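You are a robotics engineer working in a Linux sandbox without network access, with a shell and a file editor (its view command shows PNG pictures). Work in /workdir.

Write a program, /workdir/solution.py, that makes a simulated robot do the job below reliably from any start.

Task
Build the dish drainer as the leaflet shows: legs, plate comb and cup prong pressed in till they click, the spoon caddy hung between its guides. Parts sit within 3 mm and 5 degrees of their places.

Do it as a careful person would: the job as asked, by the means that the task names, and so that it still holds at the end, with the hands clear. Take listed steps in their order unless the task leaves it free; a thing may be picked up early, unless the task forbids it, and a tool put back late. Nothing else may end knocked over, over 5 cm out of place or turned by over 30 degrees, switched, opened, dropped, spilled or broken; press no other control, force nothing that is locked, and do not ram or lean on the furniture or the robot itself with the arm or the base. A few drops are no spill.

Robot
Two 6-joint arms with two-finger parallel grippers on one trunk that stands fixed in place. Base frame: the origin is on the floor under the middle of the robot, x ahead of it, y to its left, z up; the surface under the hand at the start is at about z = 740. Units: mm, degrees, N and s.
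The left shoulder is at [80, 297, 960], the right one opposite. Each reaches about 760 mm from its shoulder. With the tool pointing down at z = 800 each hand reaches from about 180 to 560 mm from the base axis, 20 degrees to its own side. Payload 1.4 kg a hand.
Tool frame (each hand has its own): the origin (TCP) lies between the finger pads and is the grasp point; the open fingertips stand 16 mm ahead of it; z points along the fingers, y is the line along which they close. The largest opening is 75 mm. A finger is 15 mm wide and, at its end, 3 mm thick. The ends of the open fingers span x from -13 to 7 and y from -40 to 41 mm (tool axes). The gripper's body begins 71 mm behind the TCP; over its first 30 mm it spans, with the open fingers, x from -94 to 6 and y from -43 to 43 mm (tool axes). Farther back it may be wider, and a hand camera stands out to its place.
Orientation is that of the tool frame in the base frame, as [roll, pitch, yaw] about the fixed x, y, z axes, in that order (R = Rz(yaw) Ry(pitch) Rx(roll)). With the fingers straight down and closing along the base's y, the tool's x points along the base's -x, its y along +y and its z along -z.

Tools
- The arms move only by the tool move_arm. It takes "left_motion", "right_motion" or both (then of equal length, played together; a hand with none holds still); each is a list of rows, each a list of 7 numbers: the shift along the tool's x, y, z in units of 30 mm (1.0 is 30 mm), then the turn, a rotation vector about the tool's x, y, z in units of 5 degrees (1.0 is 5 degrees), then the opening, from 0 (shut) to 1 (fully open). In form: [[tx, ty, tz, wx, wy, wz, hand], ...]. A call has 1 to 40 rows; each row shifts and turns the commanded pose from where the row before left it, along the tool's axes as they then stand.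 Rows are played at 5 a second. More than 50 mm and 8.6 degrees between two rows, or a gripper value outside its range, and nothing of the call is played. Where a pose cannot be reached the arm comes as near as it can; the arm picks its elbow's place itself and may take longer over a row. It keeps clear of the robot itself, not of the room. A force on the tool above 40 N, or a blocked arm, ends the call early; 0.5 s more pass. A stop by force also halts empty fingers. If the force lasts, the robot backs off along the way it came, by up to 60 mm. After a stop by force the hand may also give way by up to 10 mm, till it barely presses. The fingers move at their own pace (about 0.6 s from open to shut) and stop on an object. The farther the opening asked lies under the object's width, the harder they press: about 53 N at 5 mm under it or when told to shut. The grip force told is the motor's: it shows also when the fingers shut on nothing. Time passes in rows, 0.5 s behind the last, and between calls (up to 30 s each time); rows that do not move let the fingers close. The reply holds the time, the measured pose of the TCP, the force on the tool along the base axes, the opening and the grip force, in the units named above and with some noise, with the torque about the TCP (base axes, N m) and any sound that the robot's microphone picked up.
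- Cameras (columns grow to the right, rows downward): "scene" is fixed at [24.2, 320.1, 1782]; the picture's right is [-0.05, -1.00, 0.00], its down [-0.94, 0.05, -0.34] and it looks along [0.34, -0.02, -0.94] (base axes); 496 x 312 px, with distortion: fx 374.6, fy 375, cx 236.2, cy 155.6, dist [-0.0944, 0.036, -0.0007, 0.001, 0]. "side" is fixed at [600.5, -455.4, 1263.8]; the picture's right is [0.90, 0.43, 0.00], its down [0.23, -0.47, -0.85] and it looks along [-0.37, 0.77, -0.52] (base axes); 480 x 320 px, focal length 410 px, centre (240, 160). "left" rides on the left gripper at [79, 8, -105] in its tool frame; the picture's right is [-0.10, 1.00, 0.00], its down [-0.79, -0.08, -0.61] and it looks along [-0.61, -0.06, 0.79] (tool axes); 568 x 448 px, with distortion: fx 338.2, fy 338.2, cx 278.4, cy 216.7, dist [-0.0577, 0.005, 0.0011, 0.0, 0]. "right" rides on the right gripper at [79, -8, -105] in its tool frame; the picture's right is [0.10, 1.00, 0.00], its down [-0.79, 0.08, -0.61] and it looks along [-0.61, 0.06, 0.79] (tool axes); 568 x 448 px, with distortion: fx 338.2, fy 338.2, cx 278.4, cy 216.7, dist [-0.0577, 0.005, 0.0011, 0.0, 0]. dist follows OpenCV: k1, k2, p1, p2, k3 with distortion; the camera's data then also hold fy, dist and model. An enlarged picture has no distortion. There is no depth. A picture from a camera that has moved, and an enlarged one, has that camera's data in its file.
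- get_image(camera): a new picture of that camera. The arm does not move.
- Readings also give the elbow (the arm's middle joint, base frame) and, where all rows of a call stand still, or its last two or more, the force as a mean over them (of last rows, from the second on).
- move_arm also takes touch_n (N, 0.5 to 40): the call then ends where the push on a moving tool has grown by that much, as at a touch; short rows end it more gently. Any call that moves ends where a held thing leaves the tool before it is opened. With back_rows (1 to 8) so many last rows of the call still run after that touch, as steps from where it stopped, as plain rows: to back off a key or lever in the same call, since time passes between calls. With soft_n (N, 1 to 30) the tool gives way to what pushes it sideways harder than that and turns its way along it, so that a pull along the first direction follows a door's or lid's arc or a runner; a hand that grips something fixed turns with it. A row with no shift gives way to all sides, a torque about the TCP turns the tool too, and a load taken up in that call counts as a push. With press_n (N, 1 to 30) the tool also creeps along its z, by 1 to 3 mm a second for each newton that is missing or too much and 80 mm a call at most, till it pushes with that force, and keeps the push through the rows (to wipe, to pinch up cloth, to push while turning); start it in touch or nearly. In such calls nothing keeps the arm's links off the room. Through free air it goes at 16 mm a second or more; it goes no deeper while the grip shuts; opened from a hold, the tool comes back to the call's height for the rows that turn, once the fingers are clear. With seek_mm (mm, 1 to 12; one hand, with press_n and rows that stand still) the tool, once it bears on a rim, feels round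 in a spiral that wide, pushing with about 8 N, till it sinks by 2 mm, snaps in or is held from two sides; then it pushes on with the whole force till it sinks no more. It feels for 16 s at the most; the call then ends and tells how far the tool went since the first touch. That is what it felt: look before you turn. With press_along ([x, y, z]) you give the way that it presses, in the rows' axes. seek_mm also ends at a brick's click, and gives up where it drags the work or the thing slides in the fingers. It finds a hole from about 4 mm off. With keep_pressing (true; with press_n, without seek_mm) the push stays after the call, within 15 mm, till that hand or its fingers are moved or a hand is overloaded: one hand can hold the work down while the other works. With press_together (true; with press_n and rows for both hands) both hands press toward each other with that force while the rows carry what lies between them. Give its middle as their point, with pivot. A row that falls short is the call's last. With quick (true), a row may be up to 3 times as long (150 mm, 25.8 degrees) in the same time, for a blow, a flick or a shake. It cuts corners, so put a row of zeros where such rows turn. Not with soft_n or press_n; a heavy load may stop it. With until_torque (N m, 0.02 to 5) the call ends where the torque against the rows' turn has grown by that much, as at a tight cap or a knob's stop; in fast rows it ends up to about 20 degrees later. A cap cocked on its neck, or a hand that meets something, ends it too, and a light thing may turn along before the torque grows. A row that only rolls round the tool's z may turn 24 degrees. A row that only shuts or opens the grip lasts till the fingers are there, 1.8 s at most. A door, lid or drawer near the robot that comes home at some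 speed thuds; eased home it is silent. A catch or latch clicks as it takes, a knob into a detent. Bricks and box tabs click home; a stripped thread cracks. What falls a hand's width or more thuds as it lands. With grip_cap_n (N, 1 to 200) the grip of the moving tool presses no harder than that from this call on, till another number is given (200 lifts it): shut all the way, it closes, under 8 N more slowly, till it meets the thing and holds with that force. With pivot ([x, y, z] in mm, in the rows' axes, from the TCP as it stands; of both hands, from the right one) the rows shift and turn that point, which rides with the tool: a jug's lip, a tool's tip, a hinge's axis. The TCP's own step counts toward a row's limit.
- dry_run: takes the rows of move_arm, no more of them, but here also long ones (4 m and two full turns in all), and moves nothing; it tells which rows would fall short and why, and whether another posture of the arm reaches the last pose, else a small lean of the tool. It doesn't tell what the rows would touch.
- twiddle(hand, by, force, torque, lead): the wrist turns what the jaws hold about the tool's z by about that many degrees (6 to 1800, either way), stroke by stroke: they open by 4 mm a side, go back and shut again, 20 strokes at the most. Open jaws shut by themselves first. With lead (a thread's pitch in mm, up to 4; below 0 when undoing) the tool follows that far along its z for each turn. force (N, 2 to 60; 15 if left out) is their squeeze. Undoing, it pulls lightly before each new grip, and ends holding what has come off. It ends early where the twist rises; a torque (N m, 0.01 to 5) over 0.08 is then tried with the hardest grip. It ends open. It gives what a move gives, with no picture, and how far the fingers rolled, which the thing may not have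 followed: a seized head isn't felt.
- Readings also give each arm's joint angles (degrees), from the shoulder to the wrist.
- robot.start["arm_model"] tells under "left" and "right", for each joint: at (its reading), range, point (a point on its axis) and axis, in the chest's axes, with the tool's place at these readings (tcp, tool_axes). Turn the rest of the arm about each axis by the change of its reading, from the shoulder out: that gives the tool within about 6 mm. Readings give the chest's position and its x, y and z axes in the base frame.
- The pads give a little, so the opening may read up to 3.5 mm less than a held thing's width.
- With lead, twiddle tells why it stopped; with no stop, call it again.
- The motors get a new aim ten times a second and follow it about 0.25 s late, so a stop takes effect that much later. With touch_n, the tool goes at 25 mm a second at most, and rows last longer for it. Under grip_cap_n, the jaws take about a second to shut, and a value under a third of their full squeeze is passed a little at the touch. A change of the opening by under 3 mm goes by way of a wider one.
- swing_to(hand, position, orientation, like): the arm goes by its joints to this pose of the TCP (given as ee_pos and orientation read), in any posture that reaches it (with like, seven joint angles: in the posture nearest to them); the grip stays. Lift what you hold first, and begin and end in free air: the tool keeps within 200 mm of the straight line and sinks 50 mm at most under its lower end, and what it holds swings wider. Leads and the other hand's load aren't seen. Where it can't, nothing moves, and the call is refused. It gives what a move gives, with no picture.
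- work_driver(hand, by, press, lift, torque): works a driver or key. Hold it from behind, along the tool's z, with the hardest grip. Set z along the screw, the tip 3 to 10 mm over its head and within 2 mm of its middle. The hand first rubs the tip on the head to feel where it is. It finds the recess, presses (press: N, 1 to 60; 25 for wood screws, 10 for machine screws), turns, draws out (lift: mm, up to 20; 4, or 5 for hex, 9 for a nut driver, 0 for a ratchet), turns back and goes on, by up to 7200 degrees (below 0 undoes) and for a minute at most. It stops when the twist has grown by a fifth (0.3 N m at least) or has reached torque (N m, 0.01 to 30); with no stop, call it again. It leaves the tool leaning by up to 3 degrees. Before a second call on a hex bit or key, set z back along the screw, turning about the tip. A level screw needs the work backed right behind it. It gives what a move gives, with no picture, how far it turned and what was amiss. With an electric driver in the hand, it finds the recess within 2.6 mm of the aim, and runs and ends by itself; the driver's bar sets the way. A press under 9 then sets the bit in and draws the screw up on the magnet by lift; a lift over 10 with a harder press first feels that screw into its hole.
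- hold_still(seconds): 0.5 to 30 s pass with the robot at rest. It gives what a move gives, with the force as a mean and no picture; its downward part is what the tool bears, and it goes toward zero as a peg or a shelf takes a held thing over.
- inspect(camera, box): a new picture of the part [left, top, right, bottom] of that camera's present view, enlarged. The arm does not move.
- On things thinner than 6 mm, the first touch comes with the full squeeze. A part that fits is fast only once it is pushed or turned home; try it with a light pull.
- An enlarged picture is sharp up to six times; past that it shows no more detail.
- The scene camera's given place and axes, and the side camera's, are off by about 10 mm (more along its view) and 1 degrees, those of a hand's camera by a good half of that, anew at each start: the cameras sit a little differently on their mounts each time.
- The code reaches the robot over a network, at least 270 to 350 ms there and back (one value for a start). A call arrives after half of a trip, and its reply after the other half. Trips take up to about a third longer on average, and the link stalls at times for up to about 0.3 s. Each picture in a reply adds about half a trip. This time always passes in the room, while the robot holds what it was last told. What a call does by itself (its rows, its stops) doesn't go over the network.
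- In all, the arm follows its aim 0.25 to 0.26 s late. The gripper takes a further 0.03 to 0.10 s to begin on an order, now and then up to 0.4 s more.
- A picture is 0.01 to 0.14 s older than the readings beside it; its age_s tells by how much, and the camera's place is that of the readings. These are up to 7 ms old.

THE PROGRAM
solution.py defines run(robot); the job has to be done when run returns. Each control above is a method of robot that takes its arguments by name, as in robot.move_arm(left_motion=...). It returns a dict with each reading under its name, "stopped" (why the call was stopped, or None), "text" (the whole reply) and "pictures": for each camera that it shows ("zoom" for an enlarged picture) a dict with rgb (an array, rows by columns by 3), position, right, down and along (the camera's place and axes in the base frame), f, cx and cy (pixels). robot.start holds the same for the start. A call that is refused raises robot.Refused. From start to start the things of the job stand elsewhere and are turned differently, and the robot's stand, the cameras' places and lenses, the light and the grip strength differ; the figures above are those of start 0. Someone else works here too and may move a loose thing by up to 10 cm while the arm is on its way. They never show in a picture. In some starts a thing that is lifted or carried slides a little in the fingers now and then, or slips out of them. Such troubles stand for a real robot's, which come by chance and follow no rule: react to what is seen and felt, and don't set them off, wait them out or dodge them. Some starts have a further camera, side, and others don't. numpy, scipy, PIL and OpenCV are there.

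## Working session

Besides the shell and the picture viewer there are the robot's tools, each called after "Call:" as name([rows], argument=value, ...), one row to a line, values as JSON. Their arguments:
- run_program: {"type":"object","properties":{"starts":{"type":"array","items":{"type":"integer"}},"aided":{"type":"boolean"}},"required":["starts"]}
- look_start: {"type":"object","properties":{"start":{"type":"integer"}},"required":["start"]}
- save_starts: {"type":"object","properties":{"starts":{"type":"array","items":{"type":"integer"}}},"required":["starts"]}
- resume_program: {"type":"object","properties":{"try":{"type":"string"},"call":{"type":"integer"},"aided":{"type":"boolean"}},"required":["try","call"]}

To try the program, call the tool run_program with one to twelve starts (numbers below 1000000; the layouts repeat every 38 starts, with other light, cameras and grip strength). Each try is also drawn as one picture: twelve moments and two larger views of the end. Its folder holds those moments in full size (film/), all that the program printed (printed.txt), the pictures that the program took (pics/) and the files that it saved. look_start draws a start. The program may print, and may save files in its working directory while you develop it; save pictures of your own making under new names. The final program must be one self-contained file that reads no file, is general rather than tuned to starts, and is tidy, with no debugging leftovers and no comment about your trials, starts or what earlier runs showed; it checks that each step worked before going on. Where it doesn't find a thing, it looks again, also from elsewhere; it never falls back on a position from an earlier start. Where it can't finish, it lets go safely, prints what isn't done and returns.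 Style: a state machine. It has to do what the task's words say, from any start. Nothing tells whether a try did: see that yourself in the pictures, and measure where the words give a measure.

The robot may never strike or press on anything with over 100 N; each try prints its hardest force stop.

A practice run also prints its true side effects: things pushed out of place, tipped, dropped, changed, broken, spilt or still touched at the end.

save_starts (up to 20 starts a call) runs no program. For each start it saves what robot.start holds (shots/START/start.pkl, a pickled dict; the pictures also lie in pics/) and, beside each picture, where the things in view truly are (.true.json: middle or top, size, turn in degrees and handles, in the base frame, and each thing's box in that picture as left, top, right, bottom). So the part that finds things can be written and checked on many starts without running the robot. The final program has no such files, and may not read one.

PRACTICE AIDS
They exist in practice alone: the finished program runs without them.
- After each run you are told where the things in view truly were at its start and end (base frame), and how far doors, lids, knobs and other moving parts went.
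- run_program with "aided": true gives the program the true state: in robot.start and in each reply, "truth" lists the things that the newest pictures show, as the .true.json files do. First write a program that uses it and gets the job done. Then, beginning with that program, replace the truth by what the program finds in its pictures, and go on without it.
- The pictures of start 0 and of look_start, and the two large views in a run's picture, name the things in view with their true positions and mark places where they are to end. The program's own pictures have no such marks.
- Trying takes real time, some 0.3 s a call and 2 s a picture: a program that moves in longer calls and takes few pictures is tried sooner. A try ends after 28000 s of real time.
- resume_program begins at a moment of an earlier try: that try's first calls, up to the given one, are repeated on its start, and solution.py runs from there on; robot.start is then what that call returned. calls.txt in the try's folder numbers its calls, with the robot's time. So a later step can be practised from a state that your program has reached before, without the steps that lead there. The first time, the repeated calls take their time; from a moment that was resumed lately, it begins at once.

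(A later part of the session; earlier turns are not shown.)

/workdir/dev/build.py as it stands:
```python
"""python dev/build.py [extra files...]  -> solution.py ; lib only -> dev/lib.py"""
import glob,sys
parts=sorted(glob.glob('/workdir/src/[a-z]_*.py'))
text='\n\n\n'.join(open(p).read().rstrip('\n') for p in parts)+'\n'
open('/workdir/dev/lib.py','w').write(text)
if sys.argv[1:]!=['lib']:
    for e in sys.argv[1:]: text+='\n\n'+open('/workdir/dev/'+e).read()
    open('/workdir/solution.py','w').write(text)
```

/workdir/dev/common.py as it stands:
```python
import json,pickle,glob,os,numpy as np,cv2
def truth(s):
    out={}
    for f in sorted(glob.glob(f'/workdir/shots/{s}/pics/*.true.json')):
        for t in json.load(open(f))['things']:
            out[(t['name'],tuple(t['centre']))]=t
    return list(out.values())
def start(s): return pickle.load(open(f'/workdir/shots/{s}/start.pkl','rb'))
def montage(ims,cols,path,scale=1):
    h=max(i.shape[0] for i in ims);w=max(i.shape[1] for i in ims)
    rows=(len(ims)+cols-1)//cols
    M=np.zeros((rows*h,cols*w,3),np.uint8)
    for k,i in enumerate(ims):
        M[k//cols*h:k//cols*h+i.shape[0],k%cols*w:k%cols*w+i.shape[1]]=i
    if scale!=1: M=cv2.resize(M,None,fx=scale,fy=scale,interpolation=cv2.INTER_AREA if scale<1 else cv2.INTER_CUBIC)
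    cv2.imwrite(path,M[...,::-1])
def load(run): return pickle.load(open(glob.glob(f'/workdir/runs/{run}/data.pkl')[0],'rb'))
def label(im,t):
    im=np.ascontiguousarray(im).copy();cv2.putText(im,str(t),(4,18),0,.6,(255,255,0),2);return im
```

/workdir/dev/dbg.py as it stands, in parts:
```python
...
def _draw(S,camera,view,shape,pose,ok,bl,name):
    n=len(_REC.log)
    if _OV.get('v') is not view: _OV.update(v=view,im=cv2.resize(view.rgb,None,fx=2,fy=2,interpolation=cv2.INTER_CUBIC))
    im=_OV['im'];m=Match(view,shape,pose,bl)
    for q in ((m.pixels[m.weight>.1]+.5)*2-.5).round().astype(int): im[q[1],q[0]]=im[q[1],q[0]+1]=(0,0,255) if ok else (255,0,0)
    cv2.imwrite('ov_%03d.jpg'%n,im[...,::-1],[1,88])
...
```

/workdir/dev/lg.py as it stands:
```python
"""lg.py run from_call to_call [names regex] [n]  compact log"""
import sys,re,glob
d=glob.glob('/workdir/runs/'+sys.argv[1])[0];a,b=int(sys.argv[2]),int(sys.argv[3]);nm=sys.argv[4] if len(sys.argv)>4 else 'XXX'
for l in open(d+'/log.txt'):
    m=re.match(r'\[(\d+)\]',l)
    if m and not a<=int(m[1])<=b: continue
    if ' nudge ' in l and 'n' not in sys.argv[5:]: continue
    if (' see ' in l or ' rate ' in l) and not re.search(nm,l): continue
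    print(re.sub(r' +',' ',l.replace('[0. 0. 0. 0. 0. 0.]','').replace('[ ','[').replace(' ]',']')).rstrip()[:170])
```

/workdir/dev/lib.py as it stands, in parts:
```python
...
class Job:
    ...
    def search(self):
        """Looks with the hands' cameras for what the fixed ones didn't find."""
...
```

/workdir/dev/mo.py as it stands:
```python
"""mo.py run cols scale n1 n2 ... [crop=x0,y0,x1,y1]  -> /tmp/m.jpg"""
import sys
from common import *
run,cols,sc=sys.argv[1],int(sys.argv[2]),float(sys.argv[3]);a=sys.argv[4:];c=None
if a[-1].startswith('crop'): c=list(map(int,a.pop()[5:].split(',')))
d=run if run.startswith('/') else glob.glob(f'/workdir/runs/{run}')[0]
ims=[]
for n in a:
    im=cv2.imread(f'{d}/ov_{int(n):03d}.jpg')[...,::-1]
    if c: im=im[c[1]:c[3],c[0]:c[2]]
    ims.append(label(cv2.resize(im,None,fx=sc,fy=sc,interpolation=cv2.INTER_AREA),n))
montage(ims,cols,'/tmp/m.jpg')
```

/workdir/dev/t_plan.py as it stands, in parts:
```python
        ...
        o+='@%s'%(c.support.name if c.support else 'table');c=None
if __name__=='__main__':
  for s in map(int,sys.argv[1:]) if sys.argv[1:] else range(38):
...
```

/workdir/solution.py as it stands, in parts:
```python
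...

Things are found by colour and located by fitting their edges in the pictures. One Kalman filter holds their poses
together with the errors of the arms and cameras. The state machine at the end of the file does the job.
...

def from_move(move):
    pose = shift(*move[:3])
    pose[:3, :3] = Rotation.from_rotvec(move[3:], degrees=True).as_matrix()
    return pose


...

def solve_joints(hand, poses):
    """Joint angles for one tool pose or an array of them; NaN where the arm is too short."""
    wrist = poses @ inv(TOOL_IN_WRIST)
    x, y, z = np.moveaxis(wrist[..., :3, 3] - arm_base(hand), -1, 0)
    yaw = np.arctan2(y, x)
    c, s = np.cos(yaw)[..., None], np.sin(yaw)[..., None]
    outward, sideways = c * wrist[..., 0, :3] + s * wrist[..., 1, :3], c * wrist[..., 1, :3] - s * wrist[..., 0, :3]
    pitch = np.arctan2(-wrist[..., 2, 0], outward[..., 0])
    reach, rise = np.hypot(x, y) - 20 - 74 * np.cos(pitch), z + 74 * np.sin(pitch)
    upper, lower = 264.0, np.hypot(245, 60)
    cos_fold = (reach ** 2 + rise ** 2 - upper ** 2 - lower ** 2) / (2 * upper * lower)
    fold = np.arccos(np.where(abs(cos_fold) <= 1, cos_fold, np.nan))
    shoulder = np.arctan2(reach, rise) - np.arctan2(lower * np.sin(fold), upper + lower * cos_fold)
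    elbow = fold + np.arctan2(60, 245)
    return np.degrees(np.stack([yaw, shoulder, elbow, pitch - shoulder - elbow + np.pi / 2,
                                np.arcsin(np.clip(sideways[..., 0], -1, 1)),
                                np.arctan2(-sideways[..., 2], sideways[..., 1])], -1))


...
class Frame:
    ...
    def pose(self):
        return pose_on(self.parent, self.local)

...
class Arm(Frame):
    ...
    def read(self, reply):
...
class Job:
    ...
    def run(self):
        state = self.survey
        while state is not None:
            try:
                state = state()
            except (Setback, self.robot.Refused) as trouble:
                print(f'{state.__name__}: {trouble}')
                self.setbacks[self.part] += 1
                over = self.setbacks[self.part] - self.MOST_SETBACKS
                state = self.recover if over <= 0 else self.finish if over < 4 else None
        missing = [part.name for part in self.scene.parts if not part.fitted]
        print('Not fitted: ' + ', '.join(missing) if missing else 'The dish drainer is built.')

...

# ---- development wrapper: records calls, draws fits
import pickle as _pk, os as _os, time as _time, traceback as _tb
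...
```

View /tmp/m.jpg

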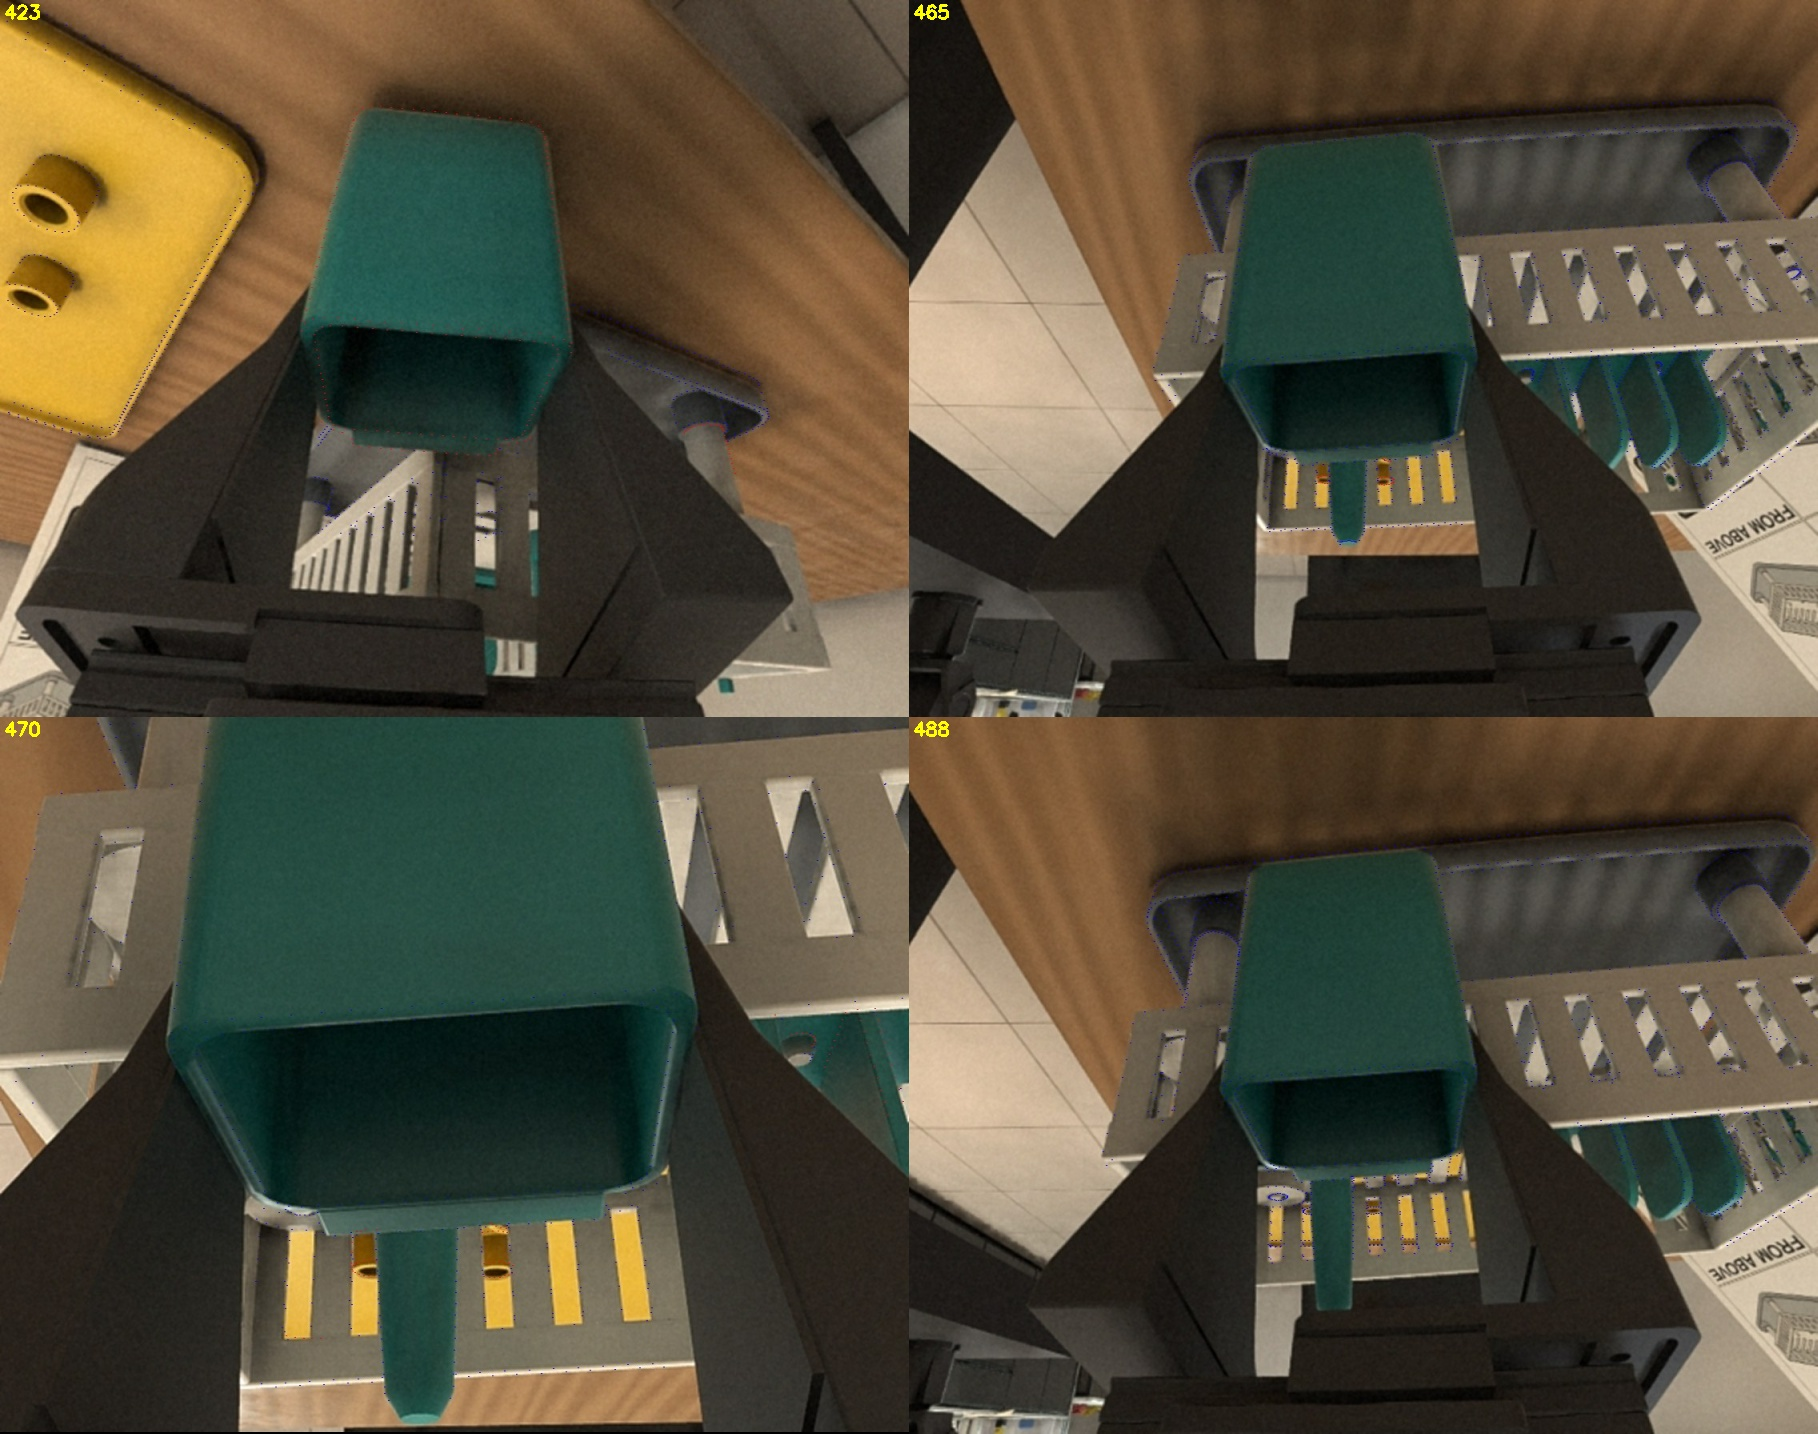

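```bash
cd /workdir/runs; ls 016_start49 | grep -v ov_; n=$(grep "STATE release caddy" 016_start49/log.txt | sed -n 2p| tr -d '[' | cut -d']' -f1); python ../dev/lg.py 016_start49 $((n-25)) $((n+8)) 'caddy|basket' ; python ../dev/lg.py 016_start47 143 151 XX n; du -sh /workdir/runs; df -h /workdir | tail -1
```

```text
calls.txt
film
film.png
log.txt
pics
printed.txt
rec.pkl
solution.py
[388] width 55.2 [-0.2 -0.4 1.8]
[390] see left caddy* ok 0.47/212 0.48/212 0.48/213 [-1.2 0.5 0.1 -0.6 0.9 -0.1] T [-1.1 -1.1 1.4]
[390] see left basket ok 0.61/51 [-0.3 -0.2 -0.4 0. -0.1 -0.] T [-3.6 0.7 -0.]
[390] STATE carry caddy t=608
[390] PLAN caddy left 1.94 lean 1.1 [0.2 -4.2 64.3] w 55 True [378.3 227. 798.]
[393] see left caddy* ok 0.46/212 0.50/213 0.50/213 [0.1 0.1 -0. 0. -0.1 -0.1] T [-3.9 0.1 0.9]
[393] see left basket ok 0.58/390 0.59/389 [-0.7 -0. -0.1 -0. 0. 0.1] T [-3.5 0.6 0.]
[393] STATE seat caddy t=620
[395] see left caddy* ok 0.46/212 0.48/205 0.48/205 [0. 0.1 -0. -0. -0. -0.] T [-3.1 0.4 1.1]
[395] see left basket ok 0.62/387 0.62/387 [-0.4 0.3 0.1 -0.1 0.1 -0.] T [-3.7 0.6 0.1]
[397] see left caddy* ok 0.47/188 0.55/195 0.55/194 [1.4 2.7 -0.8 2.2 -1.1 0.4] T [-4.8 -1.6 0.8]
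[397] see left basket ok 0.35/445 0.64/426 [-1.5 2.8 0.2 -0. 0.1 0.1] T [-3.7 -0.6 0.1]
[400] lower True 1.5 miss [0.8 0.6 -0.9] max 1.02 rot [0.9 -0.9 0.1] F [0.8 1.2 -0.1] h 27.26
[401] see left caddy* ok 0.53/195 0.54/193 0.54/193 [0.1 0. 0.1 -0. -0. -0.] T [-4.9 -2.2 0.5]
[401] see left basket ok 0.62/380 0.62/381 [0.3 0.2 -0.2 -0.1 0. -0.1] T [-3.9 -0.7 0.1]
[404] lower True 1.5 miss [-0.3 -0.3 -0.7] max 0.47 rot [0.2 -0.2 0.1] F [1.4 0.4 0.1] h 20.26
[412] lower False None miss [-0.9 -0.5 -4.6] max 1.07 rot [-0.1 0.2 -0.1] F [-0.7 1.3 5.3] h 0.68
[413] see left caddy* ok 0.52/163 0.52/163 0.52/163 [-0.1 -0.1 -0.1 -0.1 0. -0.] T [-4.6 -1.7 0.3]
[413] see left basket ok 0.63/432 0.63/433 [-0.2 0.4 -0.3 -0. 0.1 -0.] T [-3.8 -1.1 0.]
[413] STATE release caddy t=642
[413] height 0.93
[414] push 1 miss [0.1 -0.3 -0.3] F [0.8 0.2 2.5]
[415] width 67.1 [0.3 0.6 0.5]
[417] see left caddy ok 0.55/167 0.69/168 [-1.3 4.4 0.1 1.6 0.1 0.2] T [-5.1 -2.5 0.8]
[417] see left basket ok 0.36/503 0.64/485 [-0.7 2.8 -0.1 -0.1 0.1 0.2] T [-4.2 -0.8 0.1]
[417] STATE choose caddy t=648
[417] PLAN caddy left 0.84 lean 10.0 [ 5. -23.5 67.] w 2.5 True [377.8 224.9 798.2]
[417] STATE approach caddy t=648
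[419] see left basket ok 0.55/855 0.55/855 [-1.3 -1.3 0.1 0. 0.1 0.2] T [-4. 0.2 0.1]
[419] see left caddy ok 0.40/192 0.69/202 [-0.3 -4. -0.1 -0.7 0.5 -0.3] T [-4.7 -1.2 0.5]
[421] see left basket ok 0.60/607 0.60/608 [-0.6 -0.1 0. 0. 0. 0.] T [-3.7 0.4 0.1]
[421] see left caddy ok 0.62/203 0.62/204 [-0.2 0.2 -0.2 0.1 0.1 0.] T [-4.3 -1.2 0.3]
[143] nudge [0. 0. -3.5 0. 0. 0.] went [1.4 1. -1.2] F [0. -0.4 1.7]
[144] nudge [0. 0. -3.5 0. 0. 0.] went [-0. 0.5 -6.1] F [-2.6 0.8 1.]
[145] nudge [0. 0. -3.5 0. 0. 0.] went [0.6 -0.6 -3.5] F [0.3 -0.3 0.1]
[146] nudge [0. 0. -3.2 0. 0. 0.] went [0.3 -0.1 -0.3] F [-1.3 1.1 2.8]
[147] nudge [0. 0. -3. 0. 0. 0.] went [0.9 -0.8 0.1] F [-0.4 -0.2 2.4]
[148] nudge [0. 0. -3.1 0. 0. 0.] went [0.9 0.4 -0.3] F [-2.2 0.3 3.1]
[148] lower False None miss [-5. 0.7 -4.8] max 5.08 rot [0.5 1.2 0.1] F [-2.2 0.3 3.1] h 0.82
[149] STATE press leg t=225
[150] push 4 miss [-0.3 2. -1.4] F [-0.1 -0.2 3.5]
[151] push 8 miss [-1. 1.7 -1.4] F [0.8 -0.5 9.1]
2.6G	/workdir/runs
/dev/vda        252G  4.1G   78G   6% /
```

```bash
cd /workdir/runs; python ../dev/lg.py 016_start47 151 160 'leg\*|pan' n; sed -n 150,156p 016_start47/calls.txt | cut -c1-300; python - <<'E'
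import pickle
d=pickle.load(open('016_start47/rec.pkl','rb'))
print(d['log'][151][2]['text'])
print([r['truth'] for n,k,r in d['log'] if r.get('truth')][-1])
E
```

```text
[151] push 8 miss [-1. 1.7 -1.4] F [0.8 -0.5 9.1]
[152] EXTRA {'stopped': 'stopped in row 4 (left hand): the arm was blocked; the commanded pose is now the measured one', 'heard': 'snap'}
[152] SETBACK stopped in row 4 (left hand): the arm was blocked; the commanded pose is now the measured one
[152] STATE release leg t=231
[152] height -0.15
[153] push 1 miss [0.5 -1.3 0.5] F [-1.8 1.2 0.5] snap
[154] width 29.7 [0.5 -0.2 0.4]
[156] STATE choose leg t=238
[156] PLAN leg right 1.34 lean 30.0 [0. 0. 46.] w 19 True [443.1 166.4 748.3]
[156] STATE approach leg t=238
[159] see right pan ok 0.49/247 0.49/247 [-0.5 0.5 -0.1 0. 0.1 -0.2] T [14.6 7. -0.3]
150 227.6 s move_arm
151 229.2 s move_arm
152 231.3 s move_arm
153 233.0 s move_arm
154 235.0 s move_arm
155 237.8 s move_arm
156 238.2 s get_image
time: 231.3
left_ee_pos: [676.0, 49.1, 798.0]
left_orientation: [176.7, 52.1, 153.9]
left_contact_force: [1.0, -0.3, 1.8]
left_moment: [0.23, 0.24, 0.02]
left_grip_width: 17.6
left_grasp_force: 51.0
left_joint angles: [22.4, 67.3, 0.0, 55.3, 5.2, 90.4, -2.2]
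left_elbow: [304.1, 199.0, 1062.0]
right_ee_pos: [96.0, -520.3, 980.6]
right_orientation: [-180.0, 10.3, 100.0]
right_contact_force: [1.1, -0.9, -0.7]
right_moment: [0.01, 0.03, -0.01]
right_grip_width: 45.1
right_grasp_force: 0.0
right_joint angles: [-80.7, -10.6, 0.0, 113.2, 67.2, 89.9, -0.7]
right_elbow: [55.1, -272.1, 1219.1]
left joints allow a turn about the tool's z of: [110.0, -120.0]
chest position: [0.0, -0.2, 960.0]
chest axes: [[1.0, 0.0, 0.0], [0.0, 1.0, 0.0], [0.0, 0.0, 1.0]]
heard: snap
stops so far: 1
stopped in row 4 (left hand): the arm was blocked; the commanded pose is now the measured one
[{'name': 'drainer drip pan', 'centre': [554.0, 105.0, 751.0], 'size': [285.0, 195.0, 22.0], 'yaw': -172.0, 'tilt': 0, 'foot_top_z': [740.0, 762.0]}, {'name': 'drainer basket', 'centre': [554.0, 104.0, 844.0], 'size': [270.0, 180.0, 64.0], 'yaw': -172.0, 'tilt': 0, 'foot_top_z': [812.0, 876.0]}, {'name': 'spoon caddy', 'centre': [479.0, 207.0, 835.0], 'size': [56.0, 58.0, 75.0], 'yaw': -172.0, 'tilt': 1, 'foot_top_z': [797.0, 873.0]}, {'name': 'drainer leg', 'centre': [659.0, 190.0, 787.0], 'size': [19.0, 19.0, 77.0], 'yaw': 128.0, 'tilt': 0, 'foot_top_z': [748.0, 825.0]}, {'name': 'drainer leg', 'centre': [677.0, 51.0, 787.0], 'size': [19.0, 19.0, 77.0], 'yaw': 112.0, 'tilt': 0, 'foot_top_z': [748.0, 825.0]}, {'name': 'drainer leg', 'centre': [431.0, 159.0, 787.0], 'size': [19.0, 19.0, 77.0], 'yaw': 127.0, 'tilt': 0, 'foot_top_z': [748.0, 825.0]}, {'name': 'drainer leg', 'centre': [449.0, 21.0, 787.0], 'size': [19.0, 19.0, 77.0], 'yaw': 113.0, 'tilt': 0, 'foot_top_z': [748.0, 825.0]}, {'name': 'plate comb', 'centre': [604.0, 111.0, 844.0], 'size': [120.0, 44.0, 55.0], 'yaw': 8.0, 'tilt': 0, 'foot_top_z': [817.0, 872.0]}, {'name': 'cup prong', 'centre': [480.0, 95.0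, 860.0], 'size': [32.0, 30.0, 87.0], 'yaw': -103.0, 'tilt': 0, 'foot_top_z': [817.0, 904.0]}]
```

```bash
cd /workdir/runs; grep -l press_n */solution.py; for r in $(grep -l press_n */solution.py | head -3); do d=$(dirname $r); echo == $d; grep -n "press_n" $r | cut -c1-220 | head -5; tail -25 $d/printed.txt | cut -c1-220; done; grep -h "blocked" 01[456]*/log.txt | cut -c1-150 | grep EXTRA | wc -l
```

```text
008_start11/solution.py
009_start11/solution.py
== 008_start11
32:            x.go(h,x.cmd[h],rest=15,press_n=15);rep('press')
plain mean [-1.78, 0.38, -0.13, -0.01, -0.22, 0.34, 0.05, 0.16, -0.01] std [2.44, 0.84, 3.81, 0.2, 0.66, 0.47, 0.2, 0.27, 0.35]
iter mean [0.34, 0.08, 0.76, 0.05, -0.11, -0.03, -0.02, -0.07, -0.02] std [0.78, 0.34, 1.67, 0.07, 0.22, 0.28, 0.22, 0.09, 0.2]
Traceback (most recent call last):
  File "solution.py", line 16, in run
    x.path(h,[fk(h,q+A*a) for a in s])
    ~~~~~~^^^^^^^^^^^^^^^^^^^^^^^^^^^^
  File "/workdir/dev/xp.py", line 24, in path
    r=s.note(s.robot.move_arm(**{h+'_motion':np.array(rows).tolist()},**k),kind='move',hand=h,opts=k)
             ~~~~~~~~~~~~~~~~^^^^^^^^^^^^^^^^^^^^^^^^^^^^^^^^^^^^^^^^^^^^^
Refused: row 2 steps farther than a row can; nothing moved
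== 009_start11
38:            x.go(h,x.cmd[h],rest=15,press_n=15);rep('press')
up cmd [400. 135. 790.] pos [395.9 137.6 784.1] dq [-0.1, -0.62, -0.62, 0.23, -0.01, 0.1] [-0.6, -0.4, -0.8] [0.13, -0.1, -1.03] [0.0, 0.01, 0.01] []
STOP stopped in row 17 (left hand): the force on the tool changed by as much as was asked; the commanded pose now lies on the row's line, as far along as the tool got
touch cmd [402.6 135.  760.1] pos [402.6 135.  760.1] dq [0.0, 0.0, 0.0, 0.0, 0.0, 0.0] [-0.3, 0.2, 1.9] None [0.02, 0.01, -0.02] ['stopped in row 17 (left hand)']
up cmd [400. 135. 790.] pos [397.8 136.6 784. ] dq [-0.1, -0.68, -0.45, 0.53, 0.06, -0.0] [-1.0, -0.8, 0.6] [-0.23, 0.43, -0.36] [-0.04, 0.0, -0.02] []
press cmd [400. 135. 770.] pos [404.8 133.2 757.2] dq [-0.07, -1.81, 0.14, 2.48, 0.03, -0.07] [-1.8, 1.6, 15.8] [-1.69, 1.25, 10.11] [0.0, -0.05, 0.05] []
after cmd [400. 135. 770.] pos [404.8 133.2 757.2] dq [-0.07, -1.81, 0.14, 2.48, 0.03, -0.07] [-3.4, 1.7, 14.5] [-2.14, 1.56, 14.35] [-0.03, -0.07, 0.02] []
up cmd [400. 135. 820.] pos [397.4 136.3 768.7] dq [-0.0, -5.67, -3.13, 7.9, -0.02, -0.0] [0.9, 0.4, -0.2] [1.08, -0.45, -1.15] [0.05, -0.05, -0.02] []
free cmd [530. 135. 780.] pos [532.2 134.7 787.3] dq [-0.07, 0.81, 0.22, -0.43, 0.04, 0.11] [0.2, 0.1, 0.4] [-0.11, -0.17, 0.82] [0.02, 0.03, -0.02] []
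770 cmd [530. 135. 770.] pos [532.3 134.4 775.8] dq [-0.03, 0.57, 0.32, -0.38, -0.03, 0.23] [0.5, -0.3, 0.8] [0.33, -0.19, 0.87] [0.03, 0.0, 0.0] []
765 cmd [530. 135. 765.] pos [532.3 135.  770.8] dq [-0.1, 0.56, 0.37, -0.53, 0.01, 0.17] [-1.0, -1.7, 0.4] [-0.5, -0.14, 1.22] [-0.01, 0.01, 0.0] []
760 cmd [530. 135. 760.] pos [532.8 134.4 766.7] dq [-0.05, 0.73, 0.18, -0.21, -0.02, 0.22] [-0.7, -0.1, 1.8] [-0.07, 0.08, 1.2] [0.0, 0.03, 0.04] []
755 cmd [530. 135. 755.] pos [532.8 134.4 766.3] dq [-0.06, 1.34, 0.29, -0.93, 0.04, 0.12] [-1.0, 0.7, 4.1] [-1.19, 0.42, 3.86] [0.0, 0.08, -0.02] []
750 cmd [530. 135. 750.] pos [535.2 133.6 766. ] dq [-0.06, 1.84, 0.39, -0.93, -0.01, 0.21] [-1.0, 0.0, 4.8] [-1.26, 0.28, 4.35] [0.04, 0.07, 0.05] []
745 cmd [530. 135. 745.] pos [537.6 132.6 766. ] dq [-0.05, 2.36, 0.52, -0.98, 0.04, 0.14] [-2.3, 0.7, 6.6] [-2.06, 0.71, 5.79] [0.04, 0.05, -0.01] []
740 cmd [530. 135. 740.] pos [541.1 130.9 765.8] dq [-0.0, 2.84, 0.49, -0.43, 0.02, 0.19] [-2.3, 0.9, 6.9] [-3.03, 1.03, 6.9] [0.04, 0.08, 0.02] []
735 cmd [530. 135. 735.] pos [545.6 130.  765.4] dq [-0.08, 3.21, 0.54, 0.24, 0.08, 0.12] [-4.0, 1.8, 8.5] [-3.59, 1.07, 8.95] [0.02, 0.08, 0.0] []
730 cmd [530. 135. 730.] pos [548.6 128.9 765.2] dq [-0.08, 3.62, 0.82, 0.16, 0.08, 0.13] [-4.6, 1.0, 10.1] [-4.58, 1.32, 10.26] [0.04, 0.08, 0.06] []
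hold cmd [530. 135. 730.] pos [548.8 128.8 765.2] dq [-0.08, 3.58, 0.9, 0.12, 0.08, 0.13] [-4.5, 1.6, 10.5] [-4.5, 1.27, 10.32] [0.06, 0.05, 0.0] []
up cmd [530. 135. 790.] pos [524.4 137.6 779.1] dq [-0.08, -1.03, -0.46, -0.01, -0.02, 0.18] [0.3, -0.6, -2.1] [0.26, -0.03, -1.38] [0.02, 0.0, 0.03] []
STOP stopped in row 15 (left hand): the force on the tool changed by as much as was asked; the commanded pose now lies on the row's line, as far along as the tool got
touch cmd [534.  134.  767.4] pos [534.  134.  767.4] dq [0.0, 0.0, 0.0, 0.0, 0.0, 0.0] [-0.3, -0.3, 0.4] None [0.01, -0.01, 0.03] ['stopped in row 15 (left hand)']
up cmd [530. 135. 790.] pos [523.8 136.5 777.7] dq [0.06, -1.28, -0.3, -0.12, 0.01, 0.13] [0.1, 1.3, -0.6] [0.15, 0.04, -1.07] [-0.04, -0.01, 0.0] []
press cmd [530. 135. 770.] pos [569.8 120.  765. ] dq [0.11, -6.2, 8.8, 1.8, -0.07, 0.21] [-5.4, 2.4, 11.9] [-5.4, 1.98, 8.25] [0.01, 0.1, 0.01] []
after cmd [530. 135. 770.] pos [569.8 119.9 765. ] dq [0.13, -6.21, 8.81, 1.8, -0.08, 0.22] [-4.5, 2.3, 11.7] [-4.77, 1.83, 10.84] [0.03, 0.09, -0.01] []
up cmd [530. 135. 820.] pos [552.3 126.3 768.1] dq [0.08, -10.53, 6.1, 4.23, 0.01, 0.15] [1.7, -0.5, -1.0] [1.06, -0.73, -0.97] [-0.02, -0.03, -0.01] []
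2
```

```bash
cd /workdir/dev; cat > replay.py <<'E'
"""replay.py run : replays the run's own solution.py on its recording; saves events.pkl (for evs.py)"""
import sys,os,pickle,glob,cv2,numpy as np
def unpack(r):
    if isinstance(r,dict) and r.get('pictures'): return dict(r,pictures={k:dict(p,rgb=cv2.imdecode(p['rgb'],1)) for k,p in r['pictures'].items()})
    return r
class End(BaseException): pass
class Rep:
    class Refused(Exception): pass
    def __init__(s,d,stop=None): s.start=d['start'];s.log=d['log'];s.i=0;s.stop=stop
    def __getattr__(s,name):
        def g(**k):
            if s.i>=len(s.log) or s.i==s.stop: raise End()
            n,kk,r=s.log[s.i];s.i+=1
            assert n==name,(s.i,n,name)
            if isinstance(r,str): raise s.Refused(r)
            return unpack(r)
        return g
def load_run(run,stop=None):
    d=glob.glob('/workdir/runs/'+run)[0];src=open(d+'/solution.py').read().split('# ---- development wrapper')[0]
    G={'__name__':'sol'};exec(compile(src,'sol','exec'),G)
    return d,G,Rep(pickle.load(open(d+'/rec.pkl','rb')),stop)
def job_at(run,stop):
    d,G,R=load_run(run,stop);J=G['Job'](R)
    try: J.run()
    except End: pass
    return G,J,R
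if __name__=='__main__':
  for run in sys.argv[1:]:
    d,G,R=load_run(run);J=G['Job'](R);S=J.scene;ev=[];depth=[0]
    def enc(x):
        if isinstance(x,G['Frame']): return ('F',S.belief.frames.index(x))
        if isinstance(x,G['View']): return ('V',x.call)
        if x is S: return ('S',0)
        if x is J.finder: return ('D',0)
        return ('X',x)
    vi=G['View'].__init__
    def init(s,p): vi(s,p);s.call=R.i
    G['View'].__init__=init
    def wrap(c,n):
        f=getattr(G[c],n)
        def g(*a,**k):
            top=depth[0]==0;i0=R.i;depth[0]+=1
            try: r=f(*a,**k)
            finally: depth[0]-=1
            if top: ev.append((i0,R.i,n,[enc(x) for x in a],k,[(t.found,t.fitted) for t in S.things],a[0].command if n=='take' else None))
            return r
        setattr(G[c],n,g)
    for c,ns in dict(Arm='take',Scene='observe_all observe see_fingers',Finder='find',Thing='ride_on feel jostle put').items():
        for n in ns.split(): wrap(c,n)
    p=G['Arm'].push;pushes=[]
    def push(a,goal,point,force):
        c0=a.command
        try: p(a,goal,point,force)
        finally:
            c=c0
            for r in R.log[R.i-1][1][a.hand+'_motion']: c=c@G['from_move'](np.r_[np.array(r[:3])*30,np.array(r[3:6])*5])
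            m=G['to_move'](G['inv'](a.read_pose)@c)
            if force>10: print(run,R.i,J.part.name,force,'lean %.0f'%(180-G['tilt_of'](a.pose())),'off %.0f %.0f'%(G['norm'](m[:3]),G['norm'](m[3:])),(G['solve_joints'](a.hand,c)-a.joints).round(0),a.force,a.sounds,'BLOCKED'*bool(a.reply['stopped']))
    if os.environ.get('PUSH'): G['Arm'].push=push
    try: J.run()
    except End: pass
    pickle.dump(ev,open(d+'/events.pkl','wb'))
E
export OPENBLAS_NUM_THREADS=1 PUSH=1; (python replay.py 016_start38 016_start39 016_start41 > /tmp/a.txt 2>&1 &  python replay.py 016_start44 016_start47 016_start49 > /tmp/b.txt 2>&1; wait); cat /tmp/a.txt /tmp/b.txt; grep -l blocked ../runs/*/log.txt ../runs/*/printed.txt
```

```text
016_start38 66 leg 12 lean 10 off 40 5 [ 0.  4.  2. -1.  0.  0.] [ 0.3  0.8 12.9] snap 
016_start38 107 leg 12 lean 10 off 27 4 [-0.  2.  2. -1.  0.  0.] [ 0.1  0.2 12.2] snap 
016_start38 147 leg 12 lean 10 off 32 5 [ 0.  3.  2. -0. -0. -0.] [ 0.5 -0.1 12.5] snap 
016_start38 189 leg 12 lean 10 off 18 3 [-0.  2.  1.  0. -0. -0.] [ 0.8 -0.2 11.9] snap 
016_start38 323 prong 12 lean 30 off 49 10 [-0.  2.  2.  5. -0. -0.] [ 1.9 -0.4  8.8]  
016_start38 324 prong 15 lean 30 off 61 12 [-0.  3.  3.  6. -0. -0.] [ 0.1  0.1 13.8] snap 
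The dish drainer is built.
016_start39 95 leg 12 lean 18 off 53 8 [0. 4. 2. 2. 0. 0.] [-0.4  0.5 11.6] snap 
016_start39 140 leg 12 lean 25 off 70 11 [0. 5. 3. 3. 0. 0.] [-0.8  0.5 14.3] snap 
016_start39 232 leg 12 lean 10 off 39 5 [-0.  4.  2. -0.  0. -0.] [ 0.1  0.  12.4] snap 
approach: the basket is not where it was
016_start39 433 prong 12 lean 40 off 99 16 [-0.  5.  3.  8. -0.  0.] [ 0.1 -0.4 13.1] snap 
The dish drainer is built.
016_start41 72 leg 12 lean 25 off 75 11 [ 0.  5.  3.  4. -0.  0.] [ 1.1  0.  12.1] snap 
016_start41 120 leg 12 lean 35 off 67 12 [-0.  4.  2.  7.  0.  0.] [ 0.2 -0.5 11.9] snap 
016_start41 167 leg 12 lean 36 off 98 15 [ 0.  6.  2.  7. -0.  0.] [ 1.4 -0.1 12.4] snap 
016_start41 233 leg 12 lean 18 off 61 9 [0. 5. 2. 2. 0. 0.] [ 0.2 -0.3 11.8] snap 
seat: the basket is not where it was
carry: the basket is not where it was
carry: the basket is not where it was
Not fitted: prong, caddy
016_start44 70 leg 12 lean 10 off 49 6 [ 0.  4.  2. -0.  0. -0.] [-1.6 -0.2 11.8] snap 
016_start44 118 leg 12 lean 10 off 30 4 [ 0.  3.  2. -0.  0.  0.] [-1.  -0.2 11.4] snap 
016_start44 219 leg 12 lean 9 off 26 4 [ 0.  2.  2. -1.  0.  0.] [-0.7  0.2 11.5] snap 
016_start44 331 prong 12 lean 34 off 61 12 [ 0.  3.  2.  7. -0. -0.] [-0.1 -0.6 11.8] snap 
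The dish drainer is built.
016_start47 152 leg 12 lean 51 off 138 20 [ 0.  6.  4. 10.  0. -0.] [ 1.  -0.3  1.8] snap BLOCKED
016_start47 194 leg 12 lean 31 off 87 13 [0. 5. 3. 5. 0. 0.] [ 0.1 -1.1 12.3] snap 
016_start47 400 prong 12 lean 34 off 87 14 [0. 5. 4. 6. 0. 0.] [-0.5  0.5 13. ] snap 
set_down: the caddy is not in the hand as it should be
The dish drainer is built.
016_start49 68 leg 12 lean 19 off 59 9 [0. 5. 2. 3. 0. 0.] [-0.8  0.2 11.3] snap 
016_start49 112 leg 12 lean 25 off 78 11 [ 0.  5.  3.  4. -0.  0.] [ 1.3 -1.1 13.9] snap 
016_start49 342 prong 12 lean 25 off 65 11 [ 0.  4.  3.  4. -0.  0.] [-0.8 -0.7 11. ] snap 
The dish drainer is built.
../runs/010_start11/log.txt
../runs/015_start41/log.txt
../runs/016_start47/log.txt
../runs/010_start11/printed.txt
../runs/015_start41/printed.txt
```

```bash
cd /workdir/dev; cat > evs.py <<'E'
"""evs.py run... : replays the recorded events with the current lib; writes /tmp/ev_RUN/log.txt and stats.pkl"""
import sys,os,pickle,glob
from replay import unpack
def play(run,stop=None):
    d=glob.glob('/workdir/runs/'+run)[0];G={'__name__':'x'}
    out='/tmp/ev_'+run;os.makedirs(out,exist_ok=True);os.chdir(out)
    exec(compile(open('/workdir/dev/lib.py').read()+open('/workdir/dev/dbg.py').read(),'lib','exec'),G)
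    if not os.environ.get('DRAW'): G['_draw']=lambda *a:None
    rec=pickle.load(open(d+'/rec.pkl','rb'));ev=pickle.load(open(d+'/events.pkl','rb'));log=rec['log']
    from fake import Fake
    class R(Fake):
        i=0;truth=[];t=0
        log=property(lambda s:range(s.i))
        @property
        def pics(s):
            a=s.i
            while a>0 and 'camera' in log[a-1][1]: a-=1
            p={}
            while a<len(log) and 'camera' in log[a][1]:
                p.setdefault(log[a][1]['camera'],[]).extend(unpack(log[a][2])['pictures'].values());a+=1
            return {c:([] if min(z['f'] for z in v)<1.05*rec['start']['pictures'][c]['f'] else [rec['start']['pictures'][c]])+sorted(v,key=lambda z:z['f']) for c,v in p.items()}
        def __init__(s): s.start=rec['start'];s.n=0
    r=G['_REC']=R();J=G['Job'](r);S=J.scene;views={}
    def dec(k,x):
        if k=='V':
            if x not in views: views.clear();views[x]=G['View'](list(unpack(log[x-1][2])['pictures'].values())[0])
            r.truth=log[x-1][2].get('truth') or [];return views[x]
        return S.belief.frames[x] if k=='F' else S if k=='S' else J.finder if k=='D' else x
    for i0,i1,n,a,k,flags,cmd in ev:
        if stop and i1>=stop: break
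        r.i=i1;a=[dec(*x) for x in a]
        if n!='find':
            for t,f in zip(S.things,flags): t.found,t.fitted=f
        if cmd is not None: a[0].command=cmd
        if n in('ride_on',): G['LOG']('RIDE',a[0].name)
        getattr(a[0],n)(*a[1:],**k)
    open('log.txt','w').write('\n'.join(G['_LOG'])+'\n')
    return G,J,dec
if __name__=='__main__':
    from multiprocessing import Pool
    def one(r): play(r)
    with Pool(2) as p: p.map(one,sys.argv[1:],1)
E
sed -i "s#d=glob.glob('/workdir/runs/'+sys.argv\[1\])\[0\]#d='/tmp/'+sys.argv[1] if sys.argv[1][:2]=='ev' else glob.glob('/workdir/runs/'+sys.argv[1])[0]#" lg.py
cat > st.py <<'E'
"""st.py logs... : score statistics per camera kind and thing"""
import sys,re,numpy as np,collections
D=collections.defaultdict(list)
for f in sys.argv[1:]:
    for l in open(f):
        m=re.search(r'see (\w+) ([\w*]+) (\S\S) ((?:-?[\d.]+/\d+ )+)',l)
        if m:
            fs=[tuple(map(float,x.split('/'))) for x in m[4].split()]
            D[(m[2],'hand' if m[1] in('left','right') else m[1])].append((m[3],*max(fs),max(fs)[0]-fs[0][0]))
for k in sorted(D):
    v=D[k];s=np.array([x[1:] for x in v]);b=s[s[:,1]>50]
    if len(b): print('%-8s %-5s n=%3d NO=%2d ??=%2d'%(*k,len(v),sum(x[0]=='NO' for x in v),sum(x[0]=='??' for x in v)),np.percentile(b[:,0],[0,5,50,95]).round(2),'jumps',(b[:,2]>.08).sum())
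E
python st.py ../runs/016_start{38,39,44,47,49}/log.txt
```

```text
basket   hand  n=255 NO= 6 ??= 6 [0.12 0.42 0.57 0.63] jumps 8
basket   scene n=  2 NO= 1 ??= 0 [0.09 0.12 0.35 0.58] jumps 0
basket*  hand  n= 33 NO= 0 ??= 0 [0.57 0.58 0.63 0.66] jumps 0
caddy    hand  n=175 NO= 0 ??= 4 [0.46 0.53 0.64 0.75] jumps 15
caddy    scene n=  1 NO= 0 ??= 0 [0.6 0.6 0.6 0.6] jumps 0
caddy*   hand  n= 65 NO= 1 ??= 3 [0.39 0.42 0.51 0.63] jumps 5
comb     hand  n=277 NO= 0 ??= 9 [0.37 0.5  0.62 0.74] jumps 8
comb     scene n=  1 NO= 0 ??= 0 [0.67 0.67 0.67 0.67] jumps 0
comb*    hand  n= 33 NO= 0 ??= 0 [0.52 0.56 0.63 0.71] jumps 1
leaflet  scene n=  2 NO= 0 ??= 0 [0.5  0.51 0.56 0.62] jumps 0
leg      hand  n=589 NO=26 ??=77 [0.44 0.54 0.66 0.76] jumps 6
leg*     hand  n=129 NO= 0 ??= 0 [0.44 0.53 0.64 0.78] jumps 0
pan      hand  n=374 NO=44 ??=33 [0.16 0.29 0.53 0.74] jumps 11
pan      scene n=  1 NO= 0 ??= 0 [0.49 0.49 0.49 0.49] jumps 0
prong    hand  n=182 NO= 0 ??= 3 [0.64 0.65 0.74 0.82] jumps 2
prong    scene n=  1 NO= 0 ??= 0 [0.74 0.74 0.74 0.74] jumps 0
prong*   hand  n= 39 NO= 0 ??= 0 [0.56 0.57 0.64 0.73] jumps 0
tray     hand  n=322 NO= 9 ??=18 [0.31 0.48 0.6  0.77] jumps 18
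tray     scene n=  2 NO= 0 ??= 0 [0.56 0.56 0.56 0.56] jumps 0
```

```bash
cd /workdir/dev; sed -i 's/im\[q\[1\],q\[0\]\]=im\[q\[1\],q\[0\]+1\]=/im[q[1]:q[1]+2,q[0]:q[0]+2]=/' dbg.py; python build.py lib; export OPENBLAS_NUM_THREADS=1; time DRAW=1 python evs.py 016_start41 016_start39; python mo.py /tmp/ev_016_start41 2 0.7 258 266 300 419; grep -h "pan NO" ../runs/016_start{38,44}/log.txt | cut -c1-50 | head -20
```

```text
[230]    see left pan NO 0.33/131 0.35/132 [0. 0. 
[246]    see left pan NO 0.23/63 0.10/51 [0. 0. 0.
[248]    see left pan NO 0.24/78 0.27/81 [0. 0. 0.
[250]    see left pan NO 0.30/92 0.30/88 [0. 0. 0.
[255]    see left pan NO 0.28/87 0.31/91 [0. 0. 0.
[268]    see left pan NO 0.30/79 0.28/84 [0. 0. 0.
[288]    see left pan NO 0.22/52 [0. 0. 0. 0. 0. 0
[328]    see left pan NO 0.29/58 [0. 0. 0. 0. 0. 0
[343]    see left pan NO 0.33/301 0.40/305 [0. 0. 
[239]    see left pan NO 0.26/37 [0. 0. 0. 0. 0. 0
[277]    see left pan NO 0.21/54 [0. 0. 0. 0. 0. 0
[279]    see left pan NO 0.24/56 [0. 0. 0. 0. 0. 0
[281]    see left pan NO 0.16/54 [0. 0. 0. 0. 0. 0
[284]    see left pan NO 0.25/55 [0. 0. 0. 0. 0. 0
[294]    see left pan NO 0.23/76 0.29/88 [0. 0. 0.
[298]    see left pan NO 0.26/58 [0. 0. 0. 0. 0. 0
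[313]    see left pan NO 0.25/49 [0. 0. 0. 0. 0. 0
[335]    see left pan NO 0.28/38 [0. 0. 0. 0. 0. 0
real	1m15.378s
user	1m54.050s
sys	0m0.854s
```

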